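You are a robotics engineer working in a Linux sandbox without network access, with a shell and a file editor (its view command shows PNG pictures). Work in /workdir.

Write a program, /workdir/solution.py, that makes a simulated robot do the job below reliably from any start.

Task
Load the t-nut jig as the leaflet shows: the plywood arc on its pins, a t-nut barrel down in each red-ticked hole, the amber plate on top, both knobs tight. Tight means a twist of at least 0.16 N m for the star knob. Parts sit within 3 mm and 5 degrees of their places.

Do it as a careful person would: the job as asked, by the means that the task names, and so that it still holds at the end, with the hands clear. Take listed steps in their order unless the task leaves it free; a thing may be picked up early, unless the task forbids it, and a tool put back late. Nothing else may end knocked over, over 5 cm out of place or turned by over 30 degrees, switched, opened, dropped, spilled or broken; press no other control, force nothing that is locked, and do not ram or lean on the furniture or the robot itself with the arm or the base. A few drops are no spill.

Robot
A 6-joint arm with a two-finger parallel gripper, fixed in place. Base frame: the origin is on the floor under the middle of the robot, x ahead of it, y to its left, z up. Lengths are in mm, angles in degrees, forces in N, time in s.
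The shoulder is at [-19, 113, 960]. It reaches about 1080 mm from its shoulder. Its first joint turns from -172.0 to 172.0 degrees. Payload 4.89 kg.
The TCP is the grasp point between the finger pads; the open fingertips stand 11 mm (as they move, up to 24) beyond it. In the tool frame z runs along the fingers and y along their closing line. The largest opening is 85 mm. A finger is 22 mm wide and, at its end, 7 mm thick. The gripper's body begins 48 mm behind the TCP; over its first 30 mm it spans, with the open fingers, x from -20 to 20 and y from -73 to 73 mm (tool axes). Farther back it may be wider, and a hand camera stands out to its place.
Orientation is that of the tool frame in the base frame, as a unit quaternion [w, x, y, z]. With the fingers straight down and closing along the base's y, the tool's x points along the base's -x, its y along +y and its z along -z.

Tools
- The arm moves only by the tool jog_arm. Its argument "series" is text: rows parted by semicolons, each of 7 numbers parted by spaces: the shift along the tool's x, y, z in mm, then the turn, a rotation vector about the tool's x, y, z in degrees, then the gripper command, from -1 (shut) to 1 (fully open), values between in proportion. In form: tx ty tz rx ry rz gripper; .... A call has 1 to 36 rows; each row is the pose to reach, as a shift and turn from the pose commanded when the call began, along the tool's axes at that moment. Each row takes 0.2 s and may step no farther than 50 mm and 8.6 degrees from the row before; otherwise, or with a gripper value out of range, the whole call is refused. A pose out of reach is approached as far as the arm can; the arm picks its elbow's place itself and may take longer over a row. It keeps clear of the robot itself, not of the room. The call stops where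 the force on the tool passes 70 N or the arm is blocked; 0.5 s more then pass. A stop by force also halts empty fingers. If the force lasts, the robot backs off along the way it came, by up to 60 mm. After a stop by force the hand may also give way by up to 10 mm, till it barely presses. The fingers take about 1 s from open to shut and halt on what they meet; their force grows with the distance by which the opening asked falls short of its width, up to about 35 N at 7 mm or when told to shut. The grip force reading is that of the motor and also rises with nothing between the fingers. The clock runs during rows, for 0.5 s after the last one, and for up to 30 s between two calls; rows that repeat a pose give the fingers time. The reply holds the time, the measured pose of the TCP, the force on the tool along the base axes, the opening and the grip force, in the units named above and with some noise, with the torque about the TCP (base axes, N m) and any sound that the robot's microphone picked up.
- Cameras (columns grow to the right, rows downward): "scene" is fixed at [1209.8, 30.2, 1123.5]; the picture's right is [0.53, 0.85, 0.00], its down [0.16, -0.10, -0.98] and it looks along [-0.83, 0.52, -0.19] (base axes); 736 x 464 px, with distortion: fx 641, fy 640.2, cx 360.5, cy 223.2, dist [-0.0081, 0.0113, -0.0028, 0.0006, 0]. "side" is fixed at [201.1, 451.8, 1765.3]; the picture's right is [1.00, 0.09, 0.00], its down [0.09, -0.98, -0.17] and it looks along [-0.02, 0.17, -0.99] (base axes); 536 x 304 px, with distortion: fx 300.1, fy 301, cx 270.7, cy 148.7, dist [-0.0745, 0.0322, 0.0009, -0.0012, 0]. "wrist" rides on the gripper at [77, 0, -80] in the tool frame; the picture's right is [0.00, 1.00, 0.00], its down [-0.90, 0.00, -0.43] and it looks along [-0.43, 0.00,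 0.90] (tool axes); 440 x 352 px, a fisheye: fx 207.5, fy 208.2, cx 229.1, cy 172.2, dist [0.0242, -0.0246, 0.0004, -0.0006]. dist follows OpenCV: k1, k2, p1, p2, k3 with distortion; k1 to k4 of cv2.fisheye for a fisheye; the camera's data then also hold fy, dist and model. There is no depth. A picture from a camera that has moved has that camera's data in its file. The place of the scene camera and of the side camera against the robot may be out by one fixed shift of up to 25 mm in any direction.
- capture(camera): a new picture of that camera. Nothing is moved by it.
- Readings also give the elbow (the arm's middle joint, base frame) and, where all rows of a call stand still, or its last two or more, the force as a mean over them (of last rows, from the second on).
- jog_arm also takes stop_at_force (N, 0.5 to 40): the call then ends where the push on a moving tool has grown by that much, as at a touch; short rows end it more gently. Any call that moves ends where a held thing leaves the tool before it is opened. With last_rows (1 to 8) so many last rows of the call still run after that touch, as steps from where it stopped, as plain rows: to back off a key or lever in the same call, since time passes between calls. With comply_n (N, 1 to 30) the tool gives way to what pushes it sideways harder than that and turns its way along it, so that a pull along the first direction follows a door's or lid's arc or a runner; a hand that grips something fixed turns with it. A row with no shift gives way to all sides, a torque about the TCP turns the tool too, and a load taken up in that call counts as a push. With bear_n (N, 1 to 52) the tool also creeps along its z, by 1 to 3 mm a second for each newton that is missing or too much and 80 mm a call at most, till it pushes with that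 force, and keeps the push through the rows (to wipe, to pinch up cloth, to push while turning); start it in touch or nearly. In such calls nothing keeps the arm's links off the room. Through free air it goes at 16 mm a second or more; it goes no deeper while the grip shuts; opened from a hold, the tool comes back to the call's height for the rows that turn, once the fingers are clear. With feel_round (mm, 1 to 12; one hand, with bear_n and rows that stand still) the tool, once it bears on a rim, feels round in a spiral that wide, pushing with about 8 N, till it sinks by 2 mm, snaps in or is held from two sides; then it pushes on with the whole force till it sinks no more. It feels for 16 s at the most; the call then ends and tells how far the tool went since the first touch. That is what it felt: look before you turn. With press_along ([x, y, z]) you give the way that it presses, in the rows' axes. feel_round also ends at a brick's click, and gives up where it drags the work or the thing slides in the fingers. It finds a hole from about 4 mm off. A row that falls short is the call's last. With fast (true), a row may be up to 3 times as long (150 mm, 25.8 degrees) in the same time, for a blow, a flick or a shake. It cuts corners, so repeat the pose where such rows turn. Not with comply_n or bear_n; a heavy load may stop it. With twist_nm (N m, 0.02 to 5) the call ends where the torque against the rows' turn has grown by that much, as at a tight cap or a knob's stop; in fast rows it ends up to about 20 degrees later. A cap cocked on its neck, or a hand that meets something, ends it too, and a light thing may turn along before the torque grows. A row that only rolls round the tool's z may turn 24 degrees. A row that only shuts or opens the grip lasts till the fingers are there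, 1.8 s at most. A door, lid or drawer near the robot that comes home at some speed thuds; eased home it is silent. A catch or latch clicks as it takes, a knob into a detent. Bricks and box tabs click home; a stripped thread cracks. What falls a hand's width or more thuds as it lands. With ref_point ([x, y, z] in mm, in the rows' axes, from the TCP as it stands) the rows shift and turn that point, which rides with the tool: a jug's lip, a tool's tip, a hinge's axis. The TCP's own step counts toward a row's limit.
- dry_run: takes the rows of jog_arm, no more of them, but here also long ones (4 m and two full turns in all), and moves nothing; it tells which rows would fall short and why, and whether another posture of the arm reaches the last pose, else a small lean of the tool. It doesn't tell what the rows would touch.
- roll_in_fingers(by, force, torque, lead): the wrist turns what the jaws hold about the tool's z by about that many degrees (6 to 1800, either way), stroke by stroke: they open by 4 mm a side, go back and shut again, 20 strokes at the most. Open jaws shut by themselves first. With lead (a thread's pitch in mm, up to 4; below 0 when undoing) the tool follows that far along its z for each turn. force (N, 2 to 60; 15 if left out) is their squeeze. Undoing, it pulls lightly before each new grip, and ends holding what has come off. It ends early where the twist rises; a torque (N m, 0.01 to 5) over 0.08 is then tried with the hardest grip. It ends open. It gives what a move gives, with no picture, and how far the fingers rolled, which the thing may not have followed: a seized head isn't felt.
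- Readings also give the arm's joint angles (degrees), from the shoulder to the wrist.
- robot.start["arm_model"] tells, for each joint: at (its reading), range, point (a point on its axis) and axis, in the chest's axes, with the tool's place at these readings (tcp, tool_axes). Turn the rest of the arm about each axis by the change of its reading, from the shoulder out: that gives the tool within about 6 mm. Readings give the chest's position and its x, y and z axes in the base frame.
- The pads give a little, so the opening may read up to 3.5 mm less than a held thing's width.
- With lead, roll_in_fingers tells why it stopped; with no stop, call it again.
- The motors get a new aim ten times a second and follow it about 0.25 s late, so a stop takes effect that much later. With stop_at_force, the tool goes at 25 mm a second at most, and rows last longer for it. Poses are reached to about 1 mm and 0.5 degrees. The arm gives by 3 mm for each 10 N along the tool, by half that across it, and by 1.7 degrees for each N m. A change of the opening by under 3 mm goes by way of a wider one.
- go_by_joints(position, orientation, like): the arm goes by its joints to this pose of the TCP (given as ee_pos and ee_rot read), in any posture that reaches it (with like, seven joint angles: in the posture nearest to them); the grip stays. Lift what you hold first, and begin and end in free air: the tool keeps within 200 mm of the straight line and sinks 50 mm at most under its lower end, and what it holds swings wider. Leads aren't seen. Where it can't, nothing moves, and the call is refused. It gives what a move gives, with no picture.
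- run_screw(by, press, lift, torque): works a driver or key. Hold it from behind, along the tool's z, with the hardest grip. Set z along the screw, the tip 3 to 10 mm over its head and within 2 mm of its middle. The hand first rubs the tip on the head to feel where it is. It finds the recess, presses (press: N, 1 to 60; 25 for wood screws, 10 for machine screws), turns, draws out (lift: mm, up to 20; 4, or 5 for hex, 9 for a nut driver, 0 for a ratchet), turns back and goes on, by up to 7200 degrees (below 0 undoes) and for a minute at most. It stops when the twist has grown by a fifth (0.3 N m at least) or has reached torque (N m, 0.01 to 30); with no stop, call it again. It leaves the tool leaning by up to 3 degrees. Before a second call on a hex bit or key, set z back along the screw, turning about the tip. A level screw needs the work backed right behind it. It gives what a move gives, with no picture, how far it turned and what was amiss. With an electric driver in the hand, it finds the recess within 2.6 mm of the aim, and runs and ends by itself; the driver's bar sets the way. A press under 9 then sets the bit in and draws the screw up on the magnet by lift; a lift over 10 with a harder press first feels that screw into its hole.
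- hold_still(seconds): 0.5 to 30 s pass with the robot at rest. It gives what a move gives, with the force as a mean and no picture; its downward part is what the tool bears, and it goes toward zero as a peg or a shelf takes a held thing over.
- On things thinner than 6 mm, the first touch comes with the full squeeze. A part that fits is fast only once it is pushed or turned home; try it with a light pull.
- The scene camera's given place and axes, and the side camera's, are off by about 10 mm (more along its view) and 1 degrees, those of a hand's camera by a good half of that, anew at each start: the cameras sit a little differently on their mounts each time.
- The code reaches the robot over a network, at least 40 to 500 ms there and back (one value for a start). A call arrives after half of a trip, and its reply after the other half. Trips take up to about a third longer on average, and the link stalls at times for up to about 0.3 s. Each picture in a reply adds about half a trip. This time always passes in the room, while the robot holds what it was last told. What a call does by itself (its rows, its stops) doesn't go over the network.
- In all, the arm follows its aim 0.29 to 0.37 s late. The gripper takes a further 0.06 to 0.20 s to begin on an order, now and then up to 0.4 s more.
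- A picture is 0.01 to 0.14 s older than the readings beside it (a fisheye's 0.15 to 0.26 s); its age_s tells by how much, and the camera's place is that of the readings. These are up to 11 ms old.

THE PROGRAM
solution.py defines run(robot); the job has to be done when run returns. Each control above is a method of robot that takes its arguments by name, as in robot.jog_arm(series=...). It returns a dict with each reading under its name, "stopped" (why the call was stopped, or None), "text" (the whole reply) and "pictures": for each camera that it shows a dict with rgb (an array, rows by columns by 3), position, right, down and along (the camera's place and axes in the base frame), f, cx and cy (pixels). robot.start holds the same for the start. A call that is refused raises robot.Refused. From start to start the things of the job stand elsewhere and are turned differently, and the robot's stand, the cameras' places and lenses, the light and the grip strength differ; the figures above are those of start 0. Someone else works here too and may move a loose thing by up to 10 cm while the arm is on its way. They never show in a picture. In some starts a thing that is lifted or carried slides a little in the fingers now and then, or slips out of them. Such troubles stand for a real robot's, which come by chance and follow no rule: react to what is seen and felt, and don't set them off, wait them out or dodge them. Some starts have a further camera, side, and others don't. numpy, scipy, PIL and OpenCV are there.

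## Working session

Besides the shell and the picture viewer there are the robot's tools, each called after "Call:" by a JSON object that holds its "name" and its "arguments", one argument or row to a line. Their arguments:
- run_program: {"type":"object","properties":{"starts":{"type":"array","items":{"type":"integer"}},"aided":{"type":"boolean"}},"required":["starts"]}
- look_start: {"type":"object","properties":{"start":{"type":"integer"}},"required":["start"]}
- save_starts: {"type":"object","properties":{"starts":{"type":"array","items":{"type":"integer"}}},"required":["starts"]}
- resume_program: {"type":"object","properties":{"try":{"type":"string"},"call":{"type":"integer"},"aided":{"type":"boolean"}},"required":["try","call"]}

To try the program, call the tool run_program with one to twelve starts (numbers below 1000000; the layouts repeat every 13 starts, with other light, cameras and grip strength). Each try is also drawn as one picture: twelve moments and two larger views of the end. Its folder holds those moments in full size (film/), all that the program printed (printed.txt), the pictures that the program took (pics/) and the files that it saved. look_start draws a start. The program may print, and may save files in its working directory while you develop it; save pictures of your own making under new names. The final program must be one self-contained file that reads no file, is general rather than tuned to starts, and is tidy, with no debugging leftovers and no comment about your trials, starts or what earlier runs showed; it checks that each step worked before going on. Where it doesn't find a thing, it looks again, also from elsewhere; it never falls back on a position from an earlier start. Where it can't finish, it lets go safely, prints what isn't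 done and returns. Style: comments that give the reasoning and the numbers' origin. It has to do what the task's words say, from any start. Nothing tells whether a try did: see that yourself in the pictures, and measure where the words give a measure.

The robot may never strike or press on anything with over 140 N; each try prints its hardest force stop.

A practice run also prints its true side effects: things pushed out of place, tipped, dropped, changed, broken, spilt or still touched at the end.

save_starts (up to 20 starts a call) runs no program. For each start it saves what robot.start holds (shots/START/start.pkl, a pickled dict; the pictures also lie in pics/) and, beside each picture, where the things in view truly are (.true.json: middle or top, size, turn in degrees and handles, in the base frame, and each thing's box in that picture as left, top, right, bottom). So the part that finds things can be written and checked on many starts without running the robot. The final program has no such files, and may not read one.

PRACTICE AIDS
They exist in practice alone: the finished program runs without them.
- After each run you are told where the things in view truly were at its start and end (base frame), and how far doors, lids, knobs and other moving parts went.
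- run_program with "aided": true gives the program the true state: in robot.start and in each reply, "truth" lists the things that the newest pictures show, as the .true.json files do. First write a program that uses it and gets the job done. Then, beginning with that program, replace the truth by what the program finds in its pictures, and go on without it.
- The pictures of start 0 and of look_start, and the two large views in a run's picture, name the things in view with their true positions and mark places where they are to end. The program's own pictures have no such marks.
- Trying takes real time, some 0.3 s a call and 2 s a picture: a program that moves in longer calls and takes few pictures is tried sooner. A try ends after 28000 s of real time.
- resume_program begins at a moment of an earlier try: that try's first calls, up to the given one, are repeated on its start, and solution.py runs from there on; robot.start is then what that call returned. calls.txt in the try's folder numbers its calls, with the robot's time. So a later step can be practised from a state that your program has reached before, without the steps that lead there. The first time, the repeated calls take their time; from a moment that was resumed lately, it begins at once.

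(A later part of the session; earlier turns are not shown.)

Call:
{"name": "run_program", "arguments": {
  "starts": [28,33,35,27,29,34,37,38],
  "aided": true
}}

```text
start 28: the program ran to its end; ended at 1000 s after 418 calls; force stops 0; side effects: none; picture: runs/015_start28/film.png
truly, at the start (base frame, mm): drilled plywood arc middle [128.0, 680.0, 747.0], turned 1.0 degrees; long t-nut middle [341.0, 636.0, 748.0], turned -61.0 degrees; long t-nut middle [15.0, 844.0, 748.0], turned -176.0 degrees; long t-nut middle [180.0, 578.0, 748.0], turned -98.0 degrees; long t-nut middle [316.0, 564.0, 748.0], turned 176.0 degrees; long t-nut middle [247.0, 886.0, 748.0], turned 160.0 degrees; long t-nut middle [352.0, 720.0, 748.0], turned 42.0 degrees; amber pressure plate middle [562.0, 628.0, 745.0], turned 4.0 degrees; star knob middle [571.0, 843.0, 753.0], turned -9.0 degrees; star knob middle [615.0, 771.0, 753.0], turned 103.0 degrees; padauk wedge middle [-355.0, 793.0, 752.0], turned 0.0 degrees
truly, at the end (base frame, mm): drilled plywood arc middle [350.0, 814.0, 765.0], turned 0.0 degrees; long t-nut middle [350.0, 823.0, 774.0], turned -59.0 degrees; long t-nut middle [395.0, 802.0, 774.0], turned 154.0 degrees; long t-nut middle [305.0, 802.0, 774.0], turned -97.0 degrees; long t-nut middle [295.0, 825.0, 774.0], turned -138.0 degrees; long t-nut middle [406.0, 825.0, 774.0], turned 130.0 degrees; long t-nut middle [350.0, 849.0, 774.0], turned 56.0 degrees; amber pressure plate middle [350.0, 822.0, 786.0], turned 0.0 degrees; star knob middle [466.0, 823.0, 805.0], turned -12.0 degrees; star knob middle [234.0, 823.0, 805.0], turned 153.0 degrees; t-nut board middle [115.0, 838.0, 749.0], turned 0.0 degrees; leaflet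 middle [436.0, 1056.0, 873.0], turned -3.0 degrees
real 936 sim 1000 pics 106

start 33: the program ran to its end; ended at 971 s after 369 calls; force stops 0; side effects: none; picture: runs/015_start33/film.png
truly, at the start (base frame, mm): drilled plywood arc middle [128.0, 599.0, 747.0], turned -13.0 degrees; long t-nut middle [-88.0, 884.0, 748.0], turned 17.0 degrees; long t-nut middle [134.0, 846.0, 748.0], turned -88.0 degrees; long t-nut middle [-142.0, 699.0, 748.0], turned 132.0 degrees; long t-nut middle [213.0, 874.0, 748.0], turned 40.0 degrees; long t-nut middle [97.0, 666.0, 748.0], turned -140.0 degrees; long t-nut middle [345.0, 687.0, 748.0], turned -137.0 degrees; amber pressure plate middle [451.0, 648.0, 745.0], turned 179.0 degrees; star knob middle [439.0, 838.0, 753.0], turned -29.0 degrees; star knob middle [502.0, 770.0, 753.0], turned 122.0 degrees
truly, at the end (base frame, mm): drilled plywood arc middle [200.0, 764.0, 765.0], turned 0.0 degrees; long t-nut middle [245.0, 752.0, 774.0], turned 3.0 degrees; long t-nut middle [200.0, 799.0, 774.0], turned -88.0 degrees; long t-nut middle [144.0, 775.0, 774.0], turned 132.0 degrees; long t-nut middle [255.0, 776.0, 774.0], turned 40.0 degrees; long t-nut middle [154.0, 752.0, 774.0], turned -139.0 degrees; long t-nut middle [199.0, 774.0, 774.0], turned -152.0 degrees; amber pressure plate middle [199.0, 774.0, 786.0], turned 180.0 degrees; star knob middle [316.0, 773.0, 805.0], turned -16.0 degrees; star knob middle [84.0, 773.0, 805.0], turned 153.0 degrees; t-nut board middle [-35.0, 788.0, 749.0], turned 0.0 degrees; leaflet middle [217.0, 1012.0, 873.0], turned 0.0 degrees
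real 864 sim 971 pics 97

start 35: the program ran to its end; ended at 967 s after 407 calls; force stops 0; side effects: none; picture: runs/015_start35/film.png
truly, at the start (base frame, mm): drilled plywood arc middle [43.0, 593.0, 747.0], turned 180.0 degrees; long t-nut middle [275.0, 503.0, 748.0], turned 129.0 degrees; long t-nut middle [201.0, 816.0, 748.0], turned -135.0 degrees; long t-nut middle [138.0, 680.0, 748.0], turned -10.0 degrees; long t-nut middle [190.0, 549.0, 748.0], turned -78.0 degrees; long t-nut middle [133.0, 510.0, 748.0], turned -20.0 degrees; long t-nut middle [152.0, 765.0, 747.0], turned 66.0 degrees; amber pressure plate middle [505.0, 541.0, 745.0], turned -10.0 degrees; star knob middle [496.0, 752.0, 753.0], turned -155.0 degrees; star knob middle [471.0, 631.0, 753.0], turned 23.0 degrees
truly, at the end (base frame, mm): drilled plywood arc middle [300.0, 714.0, 765.0], turned 0.0 degrees; long t-nut middle [245.0, 725.0, 774.0], turned 174.0 degrees; long t-nut middle [346.0, 702.0, 774.0], turned -150.0 degrees; long t-nut middle [300.0, 749.0, 774.0], turned 50.0 degrees; long t-nut middle [300.0, 724.0, 774.0], turned -91.0 degrees; long t-nut middle [255.0, 701.0, 774.0], turned -22.0 degrees; long t-nut middle [355.0, 725.0, 774.0], turned -159.0 degrees; amber pressure plate middle [300.0, 723.0, 786.0], turned 0.0 degrees; star knob middle [416.0, 723.0, 805.0], turned -150.0 degrees; star knob middle [184.0, 723.0, 805.0], turned 44.0 degrees; t-nut board middle [65.0, 738.0, 749.0], turned 0.0 degrees; leaflet middle [276.0, 964.0, 873.0], turned 1.0 degrees
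real 872 sim 967 pics 104

start 27: the program ran to its end; ended at 1982 s after 924 calls; force stops 0; side effects: none; picture: runs/015_start27/film.png
truly, at the start (base frame, mm): drilled plywood arc middle [481.0, 458.0, 747.0], turned -40.0 degrees; long t-nut middle [680.0, 585.0, 748.0], turned -34.0 degrees; long t-nut middle [423.0, 564.0, 748.0], turned 107.0 degrees; long t-nut middle [512.0, 505.0, 748.0], turned 95.0 degrees; long t-nut middle [471.0, 422.0, 747.0], turned -76.0 degrees; long t-nut middle [517.0, 335.0, 748.0], turned 84.0 degrees; long t-nut middle [467.0, 546.0, 748.0], turned 170.0 degrees; amber pressure plate middle [737.0, 196.0, 745.0], turned -30.0 degrees; star knob middle [950.0, 244.0, 753.0], turned 24.0 degrees; star knob middle [961.0, 345.0, 753.0], turned -137.0 degrees
truly, at the end (base frame, mm): drilled plywood arc middle [717.0, 434.0, 765.0], turned -45.0 degrees; long t-nut middle [741.0, 459.0, 774.0], turned -48.0 degrees; long t-nut middle [676.0, 458.0, 774.0], turned 75.0 degrees; long t-nut middle [724.0, 441.0, 774.0], turned 80.0 degrees; long t-nut middle [741.0, 394.0, 774.0], turned -115.0 degrees; long t-nut middle [764.0, 404.0, 774.0], turned 174.0 degrees; long t-nut middle [685.0, 481.0, 774.0], turned -175.0 degrees; amber pressure plate middle [724.0, 440.0, 786.0], turned -45.0 degrees; star knob middle [641.0, 523.0, 805.0], turned 48.0 degrees; star knob middle [805.0, 359.0, 805.0], turned -132.0 degrees; t-nut board middle [576.0, 627.0, 749.0], turned -43.0 degrees; leaflet middle [798.0, 657.0, 873.0], turned -48.0 degrees
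Looking again: the t-nut does not come upright.
real 1668 sim 1982 pics 232

start 29: the program ran to its end; ended at 1287 s after 477 calls; force stops 0; side effects: none; picture: runs/015_start29/film.png
truly, at the start (base frame, mm): drilled plywood arc middle [648.0, 226.0, 747.0], turned -95.0 degrees; long t-nut middle [724.0, 225.0, 748.0], turned -151.0 degrees; long t-nut middle [576.0, 162.0, 748.0], turned -12.0 degrees; long t-nut middle [982.0, 316.0, 748.0], turned 12.0 degrees; long t-nut middle [598.0, 75.0, 748.0], turned -39.0 degrees; long t-nut middle [836.0, 385.0, 748.0], turned 14.0 degrees; long t-nut middle [682.0, 140.0, 748.0], turned -37.0 degrees; amber pressure plate middle [687.0, -155.0, 745.0], turned -66.0 degrees; star knob middle [888.0, -185.0, 753.0], turned -1.0 degrees; star knob middle [830.0, -237.0, 753.0], turned 140.0 degrees; t-nut board middle [838.0, 285.0, 749.0], turned -90.0 degrees
truly, at the end (base frame, mm): drilled plywood arc middle [814.0, 49.0, 765.0], turned -90.0 degrees; long t-nut middle [849.0, 49.0, 774.0], turned -165.0 degrees; long t-nut middle [802.0, 95.0, 774.0], turned -25.0 degrees; long t-nut middle [826.0, -6.0, 774.0], turned -17.0 degrees; long t-nut middle [802.0, 4.0, 774.0], turned -20.0 degrees; long t-nut middle [824.0, 49.0, 774.0], turned -51.0 degrees; amber pressure plate middle [823.0, 49.0, 786.0], turned 90.0 degrees; star knob middle [823.0, -66.0, 805.0], turned 15.0 degrees; star knob middle [823.0, 166.0, 805.0], turned 169.0 degrees; t-nut board middle [838.0, 285.0, 749.0], turned -90.0 degrees; leaflet middle [1069.0, 58.0, 873.0], turned -98.0 degrees
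Looking again: the t-nut is not where it was measured.
real 1078 sim 1287 pics 128

start 34: the program ran to its end; ended at 957 s after 379 calls; force stops 0; side effects: none; picture: runs/015_start34/film.png
truly, at the start (base frame, mm): drilled plywood arc middle [423.0, 357.0, 747.0], turned -48.0 degrees; long t-nut middle [588.0, 612.0, 748.0], turned -115.0 degrees; long t-nut middle [470.0, 577.0, 748.0], turned -59.0 degrees; long t-nut middle [457.0, 206.0, 748.0], turned -82.0 degrees; long t-nut middle [549.0, 204.0, 748.0], turned 171.0 degrees; long t-nut middle [436.0, 459.0, 748.0], turned 100.0 degrees; long t-nut middle [418.0, 564.0, 748.0], turned 147.0 degrees; amber pressure plate middle [750.0, 84.0, 745.0], turned 162.0 degrees; star knob middle [874.0, 236.0, 753.0], turned -56.0 degrees; star knob middle [830.0, 307.0, 753.0], turned 126.0 degrees; black spacer middle [913.0, -49.0, 765.0], turned -45.0 degrees
truly, at the end (base frame, mm): drilled plywood arc middle [682.0, 328.0, 765.0], turned -45.0 degrees; long t-nut middle [729.0, 297.0, 774.0], turned -129.0 degrees; long t-nut middle [705.0, 287.0, 774.0], turned -76.0 degrees; long t-nut middle [641.0, 351.0, 774.0], turned -82.0 degrees; long t-nut middle [651.0, 375.0, 774.0], turned -143.0 degrees; long t-nut middle [689.0, 334.0, 774.0], turned 87.0 degrees; long t-nut middle [707.0, 353.0, 774.0], turned 119.0 degrees; amber pressure plate middle [688.0, 334.0, 786.0], turned 135.0 degrees; star knob middle [770.0, 252.0, 805.0], turned -60.0 degrees; star knob middle [606.0, 416.0, 805.0], turned 150.0 degrees; t-nut board middle [532.0, 511.0, 749.0], turned -45.0 degrees; leaflet middle [834.0, 495.0, 873.0], turned -44.0 degrees
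real 869 sim 957 pics 97

start 37: the program ran to its end; ended at 3509 s after 1484 calls; force stops 0; side effects: none; picture: runs/015_start37/film.png
truly, at the start (base frame, mm): drilled plywood arc middle [373.0, 450.0, 747.0], turned -84.0 degrees; long t-nut middle [493.0, 344.0, 748.0], turned 24.0 degrees; long t-nut middle [822.0, 413.0, 748.0], turned 81.0 degrees; long t-nut middle [641.0, 577.0, 748.0], turned 135.0 degrees; long t-nut middle [496.0, 441.0, 748.0], turned 7.0 degrees; long t-nut middle [547.0, 307.0, 748.0], turned 59.0 degrees; long t-nut middle [425.0, 599.0, 748.0], turned 93.0 degrees; amber pressure plate middle [681.0, 260.0, 745.0], turned -41.0 degrees; star knob middle [844.0, 217.0, 753.0], turned 127.0 degrees; star knob middle [930.0, 276.0, 753.0], turned -178.0 degrees
truly, at the end (base frame, mm): drilled plywood arc middle [681.0, 399.0, 765.0], turned -45.0 degrees; long t-nut middle [728.0, 368.0, 774.0], turned 74.0 degrees; long t-nut middle [688.0, 406.0, 774.0], turned 81.0 degrees; long t-nut middle [650.0, 446.0, 774.0], turned 156.0 degrees; long t-nut middle [705.0, 358.0, 774.0], turned -18.0 degrees; long t-nut middle [706.0, 424.0, 774.0], turned -29.0 degrees; long t-nut middle [640.0, 423.0, 774.0], turned 64.0 degrees; amber pressure plate middle [688.0, 406.0, 786.0], turned 135.0 degrees; star knob middle [606.0, 487.0, 805.0], turned 154.0 degrees; star knob middle [770.0, 323.0, 805.0], turned -177.0 degrees; t-nut board middle [541.0, 592.0, 749.0], turned -44.0 degrees; leaflet middle [852.0, 570.0, 873.0], turned -45.0 degrees
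Looking again: the held thing left the tool.
Looking again: the t-nut is not where it was measured.
Looking again: the t-nut does not come upright.
Looking again: the t-nut does not come upright.
real 2877 sim 3509 pics 390

start 38: the program ran to its end; ended at 1092 s after 398 calls; force stops 0; side effects: none; picture: runs/015_start38/film.png
truly, at the start (base frame, mm): drilled plywood arc middle [190.0, 614.0, 747.0], turned 0.0 degrees; long t-nut middle [201.0, 674.0, 748.0], turned -15.0 degrees; long t-nut middle [253.0, 537.0, 748.0], turned -5.0 degrees; long t-nut middle [276.0, 843.0, 748.0], turned -44.0 degrees; long t-nut middle [187.0, 818.0, 748.0], turned 175.0 degrees; long t-nut middle [15.0, 890.0, 748.0], turned 141.0 degrees; long t-nut middle [72.0, 917.0, 748.0], turned 117.0 degrees; amber pressure plate middle [467.0, 612.0, 745.0], turned -170.0 degrees; star knob middle [622.0, 787.0, 753.0], turned -54.0 degrees; star knob middle [570.0, 716.0, 753.0], turned -117.0 degrees; t-nut board middle [115.0, 788.0, 749.0], turned 0.0 degrees
truly, at the end (base frame, mm): drilled plywood arc middle [350.0, 764.0, 765.0], turned 0.0 degrees; long t-nut middle [295.0, 776.0, 774.0], turned 16.0 degrees; long t-nut middle [305.0, 752.0, 774.0], turned -4.0 degrees; long t-nut middle [351.0, 799.0, 774.0], turned -43.0 degrees; long t-nut middle [350.0, 773.0, 774.0], turned -139.0 degrees; long t-nut middle [396.0, 752.0, 774.0], turned 110.0 degrees; long t-nut middle [406.0, 776.0, 774.0], turned 87.0 degrees; amber pressure plate middle [350.0, 773.0, 786.0], turned -180.0 degrees; star knob middle [466.0, 773.0, 805.0], turned -28.0 degrees; star knob middle [234.0, 773.0, 805.0], turned -91.0 degrees; t-nut board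 middle [115.0, 788.0, 749.0], turned 0.0 degrees; leaflet middle [364.0, 1006.0, 873.0], turned 9.0 degrees
real 929 sim 1092 pics 101
```

```bash
cd /workdir && grep -v "^ *#" runs/015_start27/trace.txt | grep -v "share" | cut -c1-230 | awk 'NR<175' | tail -135
```

```text
   > measure Nut@[517.32 334.89 747.46]/0
    < locate True Nut@[516.38 335.57 747.46]/180 s28.43 yaw -169.8 TRUE [517.0, 335.0, 748.0] yaw 84.0 tilt 180 2s
    < locate True Nut@[516.77 335.76 747.46]/180 s29.09 yaw -174.0 TRUE [517.0, 335.0, 748.0] yaw 84.0 tilt 180 4s
   < measure True  27s
   > measure Nut@[467.45 418.67 747.46]/0
    < locate True Nut@[469.96 422.29 746.88]/63 s35.21 yaw 45.9 TRUE [471.0, 422.0, 747.0] yaw -76.0 tilt 63 1s
    < locate True Nut@[470.15 422.02 746.88]/63 s29.42 yaw 45.4 TRUE [471.0, 422.0, 747.0] yaw -76.0 tilt 63 3s
   < measure True  24s
  < take_stock True  219s
  > put Arc P([714.55 432.49 757.81] rv[  0.     0.   -44.99])
   > fetch Arc
    > grasp Arc@[480.14 458.55 747.14]/0 s1.00 P([524.95 422.67 760.42] rv[151.57 -97.09  -0.08]) 75.00
     > confirm Arc@[480.14 458.55 747.14]/0 s1.00
      < strayed [P([478.58 456.79 739.81] rv[  0.05   0.11 -40.31]) 0.22] of P([478.62 456.77 739.64] rv[  0.01   0.05 -40.28]) rel P([-0.04 -0.02  0.17] rv[ 0.02  0.06 -0.03]) TRUE [481.0, 458.0, 747.0] yaw -40.0 tilt 0 0s
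     > confirm Arc@[480.14 458.55 747.14]/0 s1.00
      < strayed [P([478.63 456.56 739.74] rv[  0.02   0.06 -40.34]) 0.28] of P([478.62 456.77 739.64] rv[  0.01   0.05 -40.28]) rel P([ 0.15 -0.16  0.1 ] rv[ 0.01  0.01 -0.06]) TRUE [481.0, 458.0, 747.0] yaw -40.0 tilt 0 0s
   > insert P([714.55 432.49 757.81] rv[  0.     0.   -44.99])
    > present P([714.55 432.49 757.81] rv[  0.     0.   -44.99]) 1.20
     < over [P([757.9  394.71 778.26] rv[-147.45  103.23   -0.  ]) 72.00]  0s
     < strayed [P([713.07 428.94 789.21] rv[  0.12  -0.3  -42.49]) 5.88] of P([714.32 432.51 789.23] rv[ -0.03  -0.11 -45.05]) rel P([ 1.65 -3.4  -0.03] rv[ 0.21 -0.11  2.56]) TRUE [715.0, 431.0, 797.0] yaw -42.0 tilt 0 0s
     < over [P([757.65 396.34 778.16] rv[ 144.96 -106.4    -0.23]) 72.00]  0s
     < strayed [P([714.85 432.17 790.17] rv[  0.02   0.12 -45.12]) 0.37] of P([714.55 432.29 790.26] rv[  0.15   0.29 -45.19]) rel P([ 0.29  0.13 -0.09] rv[-0.05 -0.2   0.07]) TRUE [717.0, 434.0, 798.0] yaw -45.0 tilt 0 0s
    < present 72.00  11s
   < insert 72.00  17s
   > release 72.00
   < release Arc@[716.27 434.24 765.89]/0 s1.00  2s
  < put Arc@[716.27 434.24 765.89]/0 s1.00  30s
  < strayed [P([714.53 432.81 757.6 ] rv[ -0.15   0.11 -44.94]) 0.46] of P([714.55 432.49 757.81] rv[  0.     0.   -44.99]) rel P([-0.24  0.21 -0.21] rv[-0.18  0.04  0.05]) TRUE [717.0, 434.0, 765.0] yaw -45.0 tilt 0 1s
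 < load Arc@[716.2  434.14 765.31]/0 s1.00  266s
 > load_nuts Arc@[716.2  434.14 765.31]/0 s1.00
  > load Nut P([675.91 458.31 766.11] rv[  0.     0.   -44.99])
   > put Nut P([675.91 458.31 766.11] rv[  0.     0.   -44.99])
    > fetch Nut
     > grasp Nut@[422.75 563.99 747.43]/0 s51.34 P([422.72 563.99 773.78] rv[  90.   -155.88   -0.  ]) 34.00
      > confirm Nut@[422.75 563.99 747.43]/0 s51.34
       < strayed [P([422.83 564.22 739.76] rv[0.   0.   0.84]) 0.26] of P([422.72 563.99 739.78] rv[ 0.01 -0.    0.84]) rel P([ 0.12  0.23 -0.02] rv[-0.  0. -0.]) TRUE [423.0, 564.0, 748.0] yaw 107.0 tilt 0 0s
      > confirm Nut@[422.75 563.99 747.43]/0 s51.34
       < strayed [P([422.7  564.18 739.7 ] rv[-0.    0.01  0.84]) 0.21] of P([422.72 563.99 739.78] rv[ 0.01 -0.    0.84]) rel P([-0.01  0.19 -0.08] rv[-0.01  0.01  0.  ]) TRUE [423.0, 564.0, 748.0] yaw 107.0 tilt 0 0s
    > insert P([675.91 458.31 766.11] rv[  0.     0.   -44.99])
     > present P([675.91 458.31 766.11] rv[  0.     0.   -44.99]) 4.00
      < over [P([675.85 458.27 799.93] rv[  45.33 -174.19    0.01]) 32.00]  0s
      < strayed [P([673.88 460.43 792.26] rv[  0.05   2.37 -27.99]) 1.58] of P([675.37 460.18 791.78] rv[ -0.17   0.3  -29.98]) rel P([-1.41 -0.53  0.47] rv[-0.33  2.03  1.99]) TRUE [675.0, 460.0, 799.0] yaw 76.0 tilt 1 0s
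     < present 32.00  5s
    < insert 32.00  9s
    > release 32.00
    < release Nut@[676.29 458.36 773.53]/0 s51.34  3s
   < put Nut@[676.29 458.36 773.53]/0 s51.34  23s
   < strayed [P([676.14 458.35 766.38] rv[ -0.71  -1.65 -30.39]) 0.38] of P([675.91 458.31 766.11] rv[  0.     0.   -44.99]) rel P([0.14 0.2  0.27] rv[-0.02 -1.78 14.6 ]) TRUE [676.0, 458.0, 774.0] yaw 75.0 tilt 0 0s
  < load Nut@[675.93 458.28 773.76]/0 s51.34  26s
  > load Nut P([685.6  481.72 766.11] rv[  0.     0.   -44.99])
   > put Nut P([685.6  481.72 766.11] rv[  0.     0.   -44.99])
    > fetch Nut
     > grasp Nut@[466.94 546.43 747.37]/0 s52.37 P([466.9  546.43 773.72] rv[  68.88 -166.3    -0.  ]) 34.00
      > confirm Nut@[466.94 546.43 747.37]/0 s52.37
       < strayed [P([466.94 546.7  739.7 ] rv[ 0.01  0.01 -0.2 ]) 0.27] of P([466.9  546.44 739.72] rv[ 0.01  0.01 -0.2 ]) rel P([ 0.04  0.26 -0.02] rv[-0. -0.  0.]) TRUE [467.0, 546.0, 748.0] yaw 170.0 tilt 0 0s
      > confirm Nut@[466.94 546.43 747.37]/0 s52.37
       < strayed [P([466.94 546.84 739.65] rv[-0.    0.02 -0.2 ]) 0.41] of P([466.9  546.44 739.72] rv[ 0.01  0.01 -0.2 ]) rel P([ 0.04  0.4  -0.07] rv[-0.01  0.01  0.  ]) TRUE [467.0, 546.0, 748.0] yaw 170.0 tilt 0 0s
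    > insert P([685.6  481.72 766.11] rv[  0.     0.   -44.99])
     > present P([685.6  481.72 766.11] rv[  0.     0.   -44.99]) 4.00
      < over [P([685.39 481.36 800.39] rv[-90.28 155.72  -0.02]) 32.00]  0s
      < strayed [P([685.01 483.94 792.15] rv[ 1.56 -1.45 -2.82]) 1.01] of P([685.31 482.98 792.12] rv[ 0.35 -0.22 15.06]) rel P([-0.04  1.01  0.02] rv[  1.    -1.44 -17.87]) TRUE [685.0, 483.0, 800.0] yaw -175.0 tilt 0 0s
     < present 32.00  6s
    < insert 32.00  14s
    > release 32.00
    < release Nut@[685.41 481.51 773.47]/0 s52.37  3s
   < put Nut@[685.41 481.51 773.47]/0 s52.37  29s
   < strayed [P([685.46 481.22 766.21] rv[ -1.16  -2.12 -33.26]) 0.53] of P([685.6  481.72 766.11] rv[  0.     0.   -44.99]) rel P([ 0.25 -0.46  0.1 ] rv[-0.26 -2.38 11.73]) TRUE [685.0, 481.0, 774.0] yaw -174.0 tilt 0 0s
  < load Nut@[685.63 481.69 773.76]/0 s52.37  31s
  > load Nut P([723.51 441.45 766.11] rv[  0.     0.   -44.99])
   > put Nut P([723.51 441.45 766.11] rv[  0.     0.   -44.99])
    > fetch Nut
     > grasp Nut@[511.9  505.52 747.78]/0 s53.18 P([511.87 505.52 774.14] rv[  68.88 -166.3    -0.  ]) 34.00
      > confirm Nut@[511.9  505.52 747.78]/0 s53.18
       < strayed [P([511.92 505.17 740.09] rv[-0.01  0.   -0.89]) 0.36] of P([511.87 505.52 740.13] rv[ 0.   -0.   -0.89]) rel P([ 0.06 -0.35 -0.04] rv[-0.01  0.   -0.  ]) TRUE [512.0, 505.0, 748.0] yaw 95.0 tilt 0 0s
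      > confirm Nut@[511.9  505.52 747.78]/0 s53.18
       < strayed [P([512.08 505.34 740.06] rv[-0.01  0.   -0.89]) 0.29] of P([511.87 505.52 740.13] rv[ 0.   -0.   -0.89]) rel P([ 0.22 -0.17 -0.07] rv[-0.01  0.   -0.  ]) TRUE [512.0, 505.0, 748.0] yaw 95.0 tilt 0 0s
    > insert P([723.51 441.45 766.11] rv[  0.     0.   -44.99])
     > present P([723.51 441.45 766.11] rv[  0.     0.   -44.99]) 4.00
      < over [P([723.97 441.73 800.08] rv[  47.94 -173.5     0.  ]) 32.00]  0s
      < strayed [P([722.01 441.5  793.78] rv[ -1.48  -1.71 -11.57]) 1.55] of P([722.99 441.9  792.83] rv[ -0.01  -0.26 -15.04]) rel P([-0.84 -0.64  0.95] rv[-1.25 -1.63  3.46]) TRUE [723.0, 442.0, 800.0] yaw 81.0 tilt 1 0s
     < present 32.00  7s
    < insert 32.00  15s
    > release 32.00
    < release Nut@[723.79 441.39 774.08]/0 s53.18  3s
   < put Nut@[723.79 441.39 774.08]/0 s53.18  30s
   < strayed [P([723.44 441.87 766.44] rv[ -0.65  -0.6  -61.7 ]) 0.67] of P([723.51 441.45 766.11] rv[  0.     0.   -44.99]) rel P([-0.34  0.25  0.33] rv[ -0.35  -0.77 -16.71]) TRUE [724.0, 442.0, 774.0] yaw 81.0 tilt 0 0s
  < load Nut@[723.53 441.43 773.76]/0 s53.18  32s
  > load Nut P([741.42 459.37 766.11] rv[  0.     0.   -44.99])
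   > put Nut P([741.42 459.37 766.11] rv[  0.     0.   -44.99])
    > fetch Nut
     > grasp Nut@[679.06 585.13 747.59]/0 s51.02 P([679.02 585.13 773.95] rv[  68.88 -166.3    -0.  ]) 34.00
      > confirm Nut@[679.06 585.13 747.59]/0 s51.02
       < strayed [P([679.29 585.11 739.86] rv[-0.01  0.02 -0.56]) 0.29] of P([679.02 585.13 739.94] rv[ 0.    0.01 -0.57]) rel P([ 0.27 -0.02 -0.09] rv[-0.01  0.01  0.  ]) TRUE [680.0, 585.0, 748.0] yaw -34.0 tilt 0 0s
      > confirm Nut@[679.06 585.13 747.59]/0 s51.02
       < strayed [P([679.16 585.19 739.83] rv[-0.01  0.02 -0.56]) 0.19] of P([679.02 585.13 739.94] rv[ 0.    0.01 -0.57]) rel P([ 0.14  0.06 -0.11] rv[-0.01  0.01  0.  ]) TRUE [680.0, 585.0, 748.0] yaw -34.0 tilt 0 0s
    > insert P([741.42 459.37 766.11] rv[  0.     0.   -44.99])
     > present P([741.42 459.37 766.11] rv[  0.     0.   -44.99]) 4.00
      < over [P([741.3  459.3  800.67] rv[-47.46 173.63  -0.01]) 32.00]  0s
      < strayed [P([740.3  459.64 793.2 ] rv[  0.29   0.33 -15.08]) 1.16] of P([741.35 459.31 792.85] rv[  0.09  -0.21 -15.08]) rel P([-1.1   0.04  0.36] rv[ 0.12  0.56 -0.01]) TRUE [741.0, 459.0, 801.0] yaw -48.0 tilt 1 0s
     < present 32.00  5s
    < insert 32.00  12s
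    > release 32.00
    < release Nut@[741.46 458.89 773.8 ]/0 s51.02  3s
   < put Nut@[741.46 458.89 773.8 ]/0 s51.02  29s
   < strayed [P([741.05 459.5  766.16] rv[  0.14   0.27 -31.37]) 0.39] of P([741.42 459.37 766.11] rv[  0.     0.   -44.99]) rel P([-0.35 -0.18  0.05] rv[ 0.02  0.3  13.62]) TRUE [741.0, 459.0, 774.0] yaw -48.0 tilt 0 0s
  < load Nut@[741.45 459.35 773.76]/0 s51.02  31s
  > load Nut P([740.37 393.86 766.11] rv[  0.     0.   -44.99])
   > put Nut P([740.37 393.86 766.11] rv[  0.     0.   -44.99])
    > fetch Nut
     > grasp Nut@[470.15 422.02 746.88]/63 s29.42 P([465.82 417.63 769.44] rv[  69.46 -166.06   -0.  ]) 34.00
      > confirm Nut@[470.15 422.02 746.88]/63 s29.42
       < strayed [P([474.67 427.29 743.37] rv[ 24.9  -59.54  40.64]) 0.50] of P([474.92 426.86 743.37] rv[ 24.9  -59.54  40.64]) rel P([ 0.06  0.48 -0.12] rv[0. 0. 0.]) TRUE [471.0, 422.0, 747.0] yaw -76.0 tilt 63 0s
      > confirm Nut@[470.15 422.02 746.88]/63 s29.42
       < strayed [P([473.92 426.86 743.37] rv[ 24.9  -59.54  40.64]) 1.00] of P([474.92 426.86 743.37] rv[ 24.9  -59.54  40.64]) rel P([-0.32  0.71  0.63] rv[0. 0. 0.]) TRUE [471.0, 422.0, 747.0] yaw -76.0 tilt 63 0s
     > set_down 
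      > release 32.00
      < release Nut@[455.68 428.11 747.97]/0 s29.42  2s
     > find_again Nut@[455.68 428.11 747.97]/0 s29.42 739.81
      > measure Nut@[455.71 428.13 747.46]/0 s29.42
       < locate True Nut@[455.37 428.82 747.51]/0 s51.32 yaw 0.5 TRUE [456.0, 428.0, 748.0] yaw -100.0 tilt 0 2s
      < measure True  9s
     > grasp Nut@[455.37 428.82 747.51]/0 s51.32 P([455.33 428.82 773.86] rv[  68.88 -166.3    -0.  ]) 34.00
      > confirm Nut@[455.37 428.82 747.51]/0 s51.32
       < strayed [P([455.24 428.84 739.81] rv[0.  0.  0.5]) 0.11] of P([455.33 428.82 739.86] rv[0.01 0.   0.5 ]) rel P([-0.09  0.02 -0.05] rv[-0.  0.  0.]) TRUE [456.0, 428.0, 748.0] yaw -100.0 tilt 0 0s
      > confirm Nut@[455.37 428.82 747.51]/0 s51.32
       < strayed [P([455.49 429.   739.79] rv[-0.01  0.    0.5 ]) 0.24] of P([455.33 428.82 739.86] rv[0.01 0.   0.5 ]) rel P([ 0.16  0.17 -0.07] rv[-0.01  0.    0.  ]) TRUE [456.0, 428.0, 748.0] yaw -100.0 tilt 0 0s
    < fetch None  43s
    > insert P([740.37 393.86 766.11] rv[  0.     0.   -44.99])
     > present P([740.37 393.86 766.11] rv[  0.     0.   -44.99]) 4.00
      < over [P([740.75 394.07 800.45] rv[  45.84 -174.06    0.01]) 32.00]  0s
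      < strayed [P([739.78 394.1  793.22] rv[ -1.68  -0.68 -15.78]) 0.70] of P([740.26 394.25 792.96] rv[  0.43   0.17 -14.84]) rel P([-0.43 -0.27  0.26] rv[-1.97 -1.12 -0.94]) TRUE [740.0, 394.0, 801.0] yaw -115.0 tilt 0 0s
     < present 32.00  4s
    < insert 32.00  11s
    > release 32.00
    < release Nut@[740.51 393.68 773.81]/0 s51.32  2s
```

View /workdir/runs/015_start29/film.png

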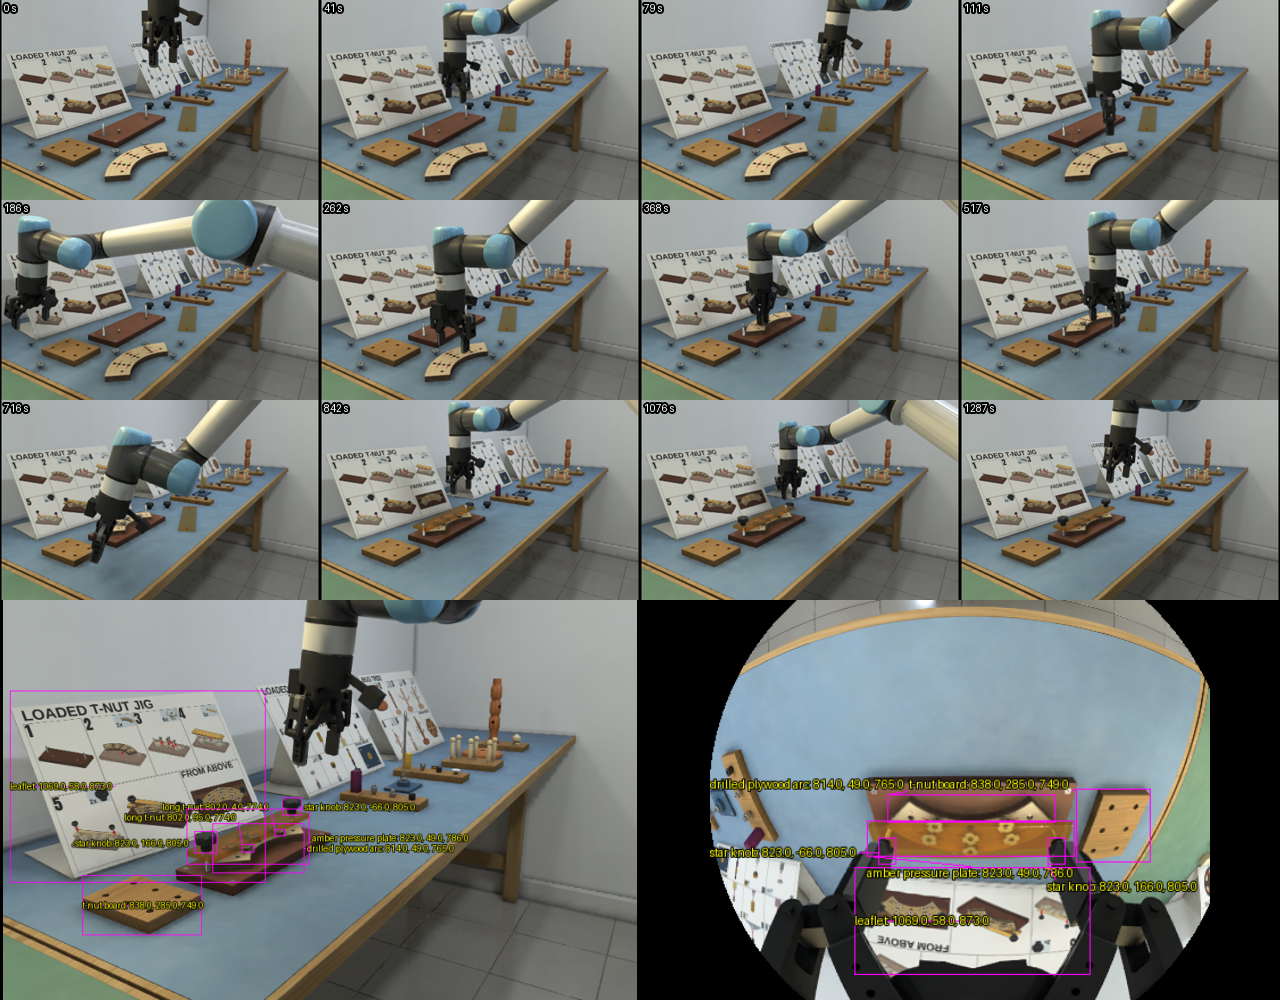

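```bash
cd /workdir && grep -v "^ *#" runs/015_start27/trace.txt | grep -v "share\|confirm\|strayed\|> release\|> measure\|< measure\|find_again" | cut -c1-200 | awk '/load Nut/{n++} n>=11' | head -120
```

```text
  > load Nut P([763.78 403.56 766.11] rv[  0.     0.   -44.99])
   > put Nut P([763.78 403.56 766.11] rv[  0.     0.   -44.99])
    > fetch Nut
     > grasp Nut@[516.77 335.76 747.46]/180 s29.09 P([512.46 333.26 775.31] rv[-39.   145.55  10.45]) 20.00
     > set_down 
      < release Nut@[511.8  375.92 758.23]/84 s29.09  2s
       < locate True Nut@[502.71 379.47 746.88]/63 s16.22 yaw -3.2 TRUE [496.0, 378.0, 748.0] yaw 39.0 tilt 180 1s
       < locate True Nut@[495.81 379.37 747.46]/180 s24.78 yaw -170.8 TRUE [496.0, 378.0, 748.0] yaw 39.0 tilt 180 3s
     > grasp Nut@[495.81 379.37 747.46]/180 s24.78 P([491.49 376.86 775.31] rv[-39.   145.55  10.45]) 20.00
     > set_down 
      < release Nut@[459.48 432.1  766.17]/84 s24.78  2s
       < locate True Nut@[455.09 423.29 746.88]/63 s14.61 yaw 40.5 TRUE [449.0, 419.0, 748.0] yaw 48.0 tilt 180 2s
       < locate True Nut@[448.77 418.82 747.46]/180 s26.34 yaw -178.3 TRUE [449.0, 419.0, 748.0] yaw 48.0 tilt 180 3s
     > grasp Nut@[448.77 418.82 747.46]/180 s26.34 P([445.26 415.26 775.31] rv[-57.99 140.    15.54]) 20.00
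     > set_down 
      < release Nut@[459.46 431.89 763.59]/84 s26.34  3s
       < locate True Nut@[456.59 421.68 746.88]/63 s15.35 yaw 9.1 TRUE [450.0, 420.0, 748.0] yaw 44.0 tilt 180 1s
       < locate True Nut@[449.64 420.65 747.46]/179 s27.63 yaw -174.1 TRUE [450.0, 420.0, 748.0] yaw 44.0 tilt 180 3s
     > grasp Nut@[449.64 420.65 747.46]/179 s27.63 P([446.12 417.1  775.31] rv[-57.99 140.    15.54]) 20.00
     > set_down 
      < release Nut@[459.22 432.1  762.46]/84 s27.63  3s
       < locate True Nut@[453.05 428.5  747.46]/180 s26.01 yaw -172.7 TRUE [453.0, 428.0, 748.0] yaw 39.0 tilt 180 1s
       < locate True Nut@[452.76 427.96 747.46]/180 s27.13 yaw -167.6 TRUE [453.0, 428.0, 748.0] yaw 39.0 tilt 180 2s
     > grasp Nut@[452.76 427.96 747.46]/180 s27.13 P([449.24 424.42 775.31] rv[-57.99 140.    15.54]) 20.00
     > set_down 
      < release Nut@[458.97 431.84 761.61]/83 s27.13  3s
       < locate True Nut@[457.16 421.97 746.88]/63 s15.05 yaw 7.6 TRUE [450.0, 421.0, 748.0] yaw 35.0 tilt 180 1s
       < locate True Nut@[449.75 421.13 747.46]/179 s27.86 yaw 177.2 TRUE [450.0, 421.0, 748.0] yaw 35.0 tilt 180 3s
     > grasp Nut@[449.75 421.13 747.46]/179 s27.86 P([445.44 418.62 775.31] rv[-39.   145.55  10.45]) 20.00
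     > set_down 
      < release Nut@[459.74 432.21 761.92]/84 s27.86  2s
       < locate True Nut@[454.17 424.85 746.88]/63 s15.65 yaw 1.1 TRUE [449.0, 420.0, 748.0] yaw 64.0 tilt 180 1s
       < locate True Nut@[448.35 420.57 747.46]/179 s27.76 yaw -173.4 TRUE [449.0, 420.0, 748.0] yaw 64.0 tilt 180 2s
     > grasp Nut@[448.35 420.57 747.46]/179 s27.76 P([445.88 416.22 775.31] rv[-76.37 132.27  20.46]) 20.00
     > set_down 
      < release Nut@[459.97 431.97 762.04]/83 s27.76  2s
       < locate True Nut@[456.19 423.99 746.88]/63 s14.47 yaw -0.2 TRUE [451.0, 420.0, 748.0] yaw 52.0 tilt 180 2s
       < locate True Nut@[450.35 419.86 747.46]/179 s27.37 yaw 175.2 TRUE [451.0, 420.0, 748.0] yaw 52.0 tilt 180 3s
     > grasp Nut@[450.35 419.86 747.46]/179 s27.37 P([447.87 415.51 775.31] rv[-76.37 132.27  20.46]) 20.00
     > set_down 
      < release Nut@[459.16 431.52 760.61]/84 s27.37  2s
       < locate True Nut@[450.32 423.45 747.46]/179 s27.20 yaw -167.0 TRUE [451.0, 423.0, 748.0] yaw 34.0 tilt 180 1s
       < locate True Nut@[450.4  423.4  747.46]/180 s24.55 yaw -174.0 TRUE [451.0, 423.0, 748.0] yaw 34.0 tilt 180 2s
    <! fetch the t-nut does not come upright
   <! put the t-nut does not come upright
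   > free 
   > take_stock 
    > overview 
     < locate True Plate@[736.7  195.99 745.44]/0 s0.95 yaw -30.0 TRUE [737.0, 196.0, 745.0] yaw -30.0 tilt 0 0s
    CAND knobs (962,347)1.00 (950,246)1.00 (667,389)0.71 (602,454)0.69 (622,537)0.66 (751,305)0.64 (729,326)0.57 (600,517)0.56
     < locate True Knob@[960.38 345.98 752.76]/0 s72.74 yaw 13.5 TRUE [961.0, 345.0, 753.0] yaw -137.0 tilt 0 3s
     < locate True Knob@[950.04 244.28 752.87]/0 s74.57 yaw -5.7 TRUE [950.0, 244.0, 753.0] yaw 24.0 tilt 0 3s
    CAND nuts (449,422)0.29 (548,552)0.45 (533,567)0.42 (518,582)0.40 (659,390)0.16 (1110,160)0.15 (631,417)0.15 (677,372)0.15 (744,503)0.14 (1039,532)0.13 (770,479)0.13 (691,356)0.13
     < locate True Nut@[450.48 423.13 747.46]/180 s25.29 yaw 176.8 TRUE [451.0, 423.0, 748.0] yaw 34.0 tilt 180 1s
     < locate True Nut@[450.44 423.21 747.46]/180 s25.43 yaw 178.4 TRUE [451.0, 423.0, 748.0] yaw 34.0 tilt 180 2s
   < take_stock True  95s
   > put Nut P([763.78 403.56 766.11] rv[  0.     0.   -44.99])
    > fetch Nut
     > grasp Nut@[450.44 423.21 747.46]/180 s25.43 P([446.92 419.66 775.31] rv[-57.99 140.    15.54]) 20.00
     > set_down 
      < release Nut@[459.83 431.5  759.46]/84 s25.43  2s
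       < locate True Nut@[451.09 422.59 747.46]/179 s28.59 yaw -165.6 TRUE [451.0, 421.0, 748.0] yaw 37.0 tilt 180 1s
       < locate True Nut@[451.22 422.52 747.46]/180 s27.45 yaw -178.6 TRUE [451.0, 421.0, 748.0] yaw 37.0 tilt 180 3s
     > grasp Nut@[451.22 422.52 747.46]/180 s27.45 P([446.9  420.01 775.31] rv[-39.   145.55  10.45]) 20.00
     > set_down 
      < release Nut@[459.55 432.23 758.64]/84 s27.45  3s
       < locate True Nut@[451.24 424.25 747.46]/180 s27.87 yaw -168.5 TRUE [452.0, 424.0, 748.0] yaw 63.0 tilt 180 1s
       < locate True Nut@[451.22 424.14 747.46]/179 s30.15 yaw -172.0 TRUE [452.0, 424.0, 748.0] yaw 63.0 tilt 180 2s
     > grasp Nut@[451.22 424.14 747.46]/179 s30.15 P([448.74 419.8  775.31] rv[-76.37 132.27  20.46]) 20.00
     > set_down 
      < release Nut@[459.17 432.37 757.86]/84 s30.15  3s
       < locate True Nut@[453.18 423.21 746.88]/63 s15.38 yaw 13.7 TRUE [447.0, 421.0, 748.0] yaw 48.0 tilt 180 1s
       < locate True Nut@[446.46 422.16 747.46]/180 s26.38 yaw -171.8 TRUE [447.0, 421.0, 748.0] yaw 48.0 tilt 180 2s
     > grasp Nut@[446.46 422.16 747.46]/180 s26.38 P([442.94 418.61 775.31] rv[-57.99 140.    15.54]) 20.00
     > set_down 
      < release Nut@[459.71 431.78 758.15]/83 s26.38  2s
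       < locate True Nut@[456.48 426.64 746.88]/63 s15.82 yaw 1.4 TRUE [452.0, 422.0, 748.0] yaw 65.0 tilt 180 1s
       < locate True Nut@[451.26 422.54 747.46]/180 s28.08 yaw 179.0 TRUE [452.0, 422.0, 748.0] yaw 65.0 tilt 180 2s
     > grasp Nut@[451.26 422.54 747.46]/180 s28.08 P([446.44 421.24 775.31] rv[-19.6  148.89   5.25]) 20.00
     > set_down 
      < release Nut@[459.7  431.64 757.94]/84 s28.08  2s
       < locate True Nut@[465.22 437.17 746.88]/63 s30.55 yaw 44.7 TRUE [466.0, 437.0, 747.0] yaw 155.0 tilt 63 1s
       < locate True Nut@[465.21 436.96 746.88]/63 s25.55 yaw 44.0 TRUE [466.0, 437.0, 747.0] yaw 155.0 tilt 63 2s
     > grasp Nut@[465.21 436.96 746.88]/63 s25.55 P([460.78 432.68 769.44] rv[  67.41 -166.9    -0.  ]) 34.00
     > set_down 
      < release Nut@[455.95 427.95 747.93]/0 s25.55  2s
       < locate True Nut@[455.37 428.83 747.54]/0 s51.28 yaw -1.2 TRUE [456.0, 428.0, 748.0] yaw 173.0 tilt 0 1s
     > grasp Nut@[455.37 428.83 747.54]/0 s51.28 P([455.33 428.83 773.89] rv[  46.59 -173.87   -0.  ]) 34.00
    < fetch None  261s
    > insert P([763.78 403.56 766.11] rv[  0.     0.   -44.99])
     > present P([763.78 403.56 766.11] rv[  0.     0.   -44.99]) 4.00
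      < over [P([764.02 403.71 799.83] rv[-48.48 173.34  -0.  ]) 32.00]  0s
     < present 32.00  4s
    < insert 32.00  9s
    < release Nut@[763.96 403.29 773.94]/0 s51.28  2s
   < put Nut@[763.96 403.29 773.94]/0 s51.28  273s
  < load Nut@[763.81 403.53 773.76]/0 s51.28  784s
 < load_nuts None  990s
 > load Plate P([723.03 440.98 781.41] rv[  0.     0.   -44.99])
  > put Plate P([723.03 440.98 781.41] rv[  0.     0.   -44.99])
   > fetch Plate
    > grasp Plate@[736.7  195.99 745.44]/0 s0.95 P([710.72 210.97 761.73] rv[ -46.57 -173.82   -0.07]) 71.00
   > insert P([723.03 440.98 781.41] rv[  0.     0.   -44.99])
    > present P([723.03 440.98 781.41] rv[  0.     0.   -44.99]) 5.00
     < over [P([701.78 462.22 802.7 ] rv[ 68.87 166.3    0.  ]) 68.00]  0s
    < present 68.00  4s
   < insert 68.00  10s
   < release Plate@[723.41 441.05 787.1 ]/0 s0.95  6s
  < put Plate@[723.41 441.05 787.1 ]/0 s0.95  26s
 < load Plate@[723.03 440.98 786.41]/0 s0.95  37s
 > load Knob P([641.   522.99 791.41] rv[  0.     0.   -44.99])
  > put Knob P([641.   522.99 791.41] rv[  0.     0.   -44.99])
   > fetch Knob
    > grasp Knob@[950.04 244.28 752.87]/0 s74.57 P([947.17 243.52 776.09] rv[-22.2  168.62   1.94]) 47.00
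    > set_down 
     < release Knob@[863.22 224.66 752.79]/0 s74.57  2s
      < locate True Knob@[863.25 225.11 752.66]/0 s78.39 yaw 54.6 TRUE [864.0, 225.0, 753.0] yaw 24.0 tilt 0 4s
    > grasp Knob@[863.25 225.11 752.66]/0 s78.39 P([863.24 225.09 776.13] rv[  23.49 -178.46   -0.  ]) 47.00
   < fetch None  44s
   > insert P([641.   522.99 798.41] rv[  0.     0.   -44.99])
```

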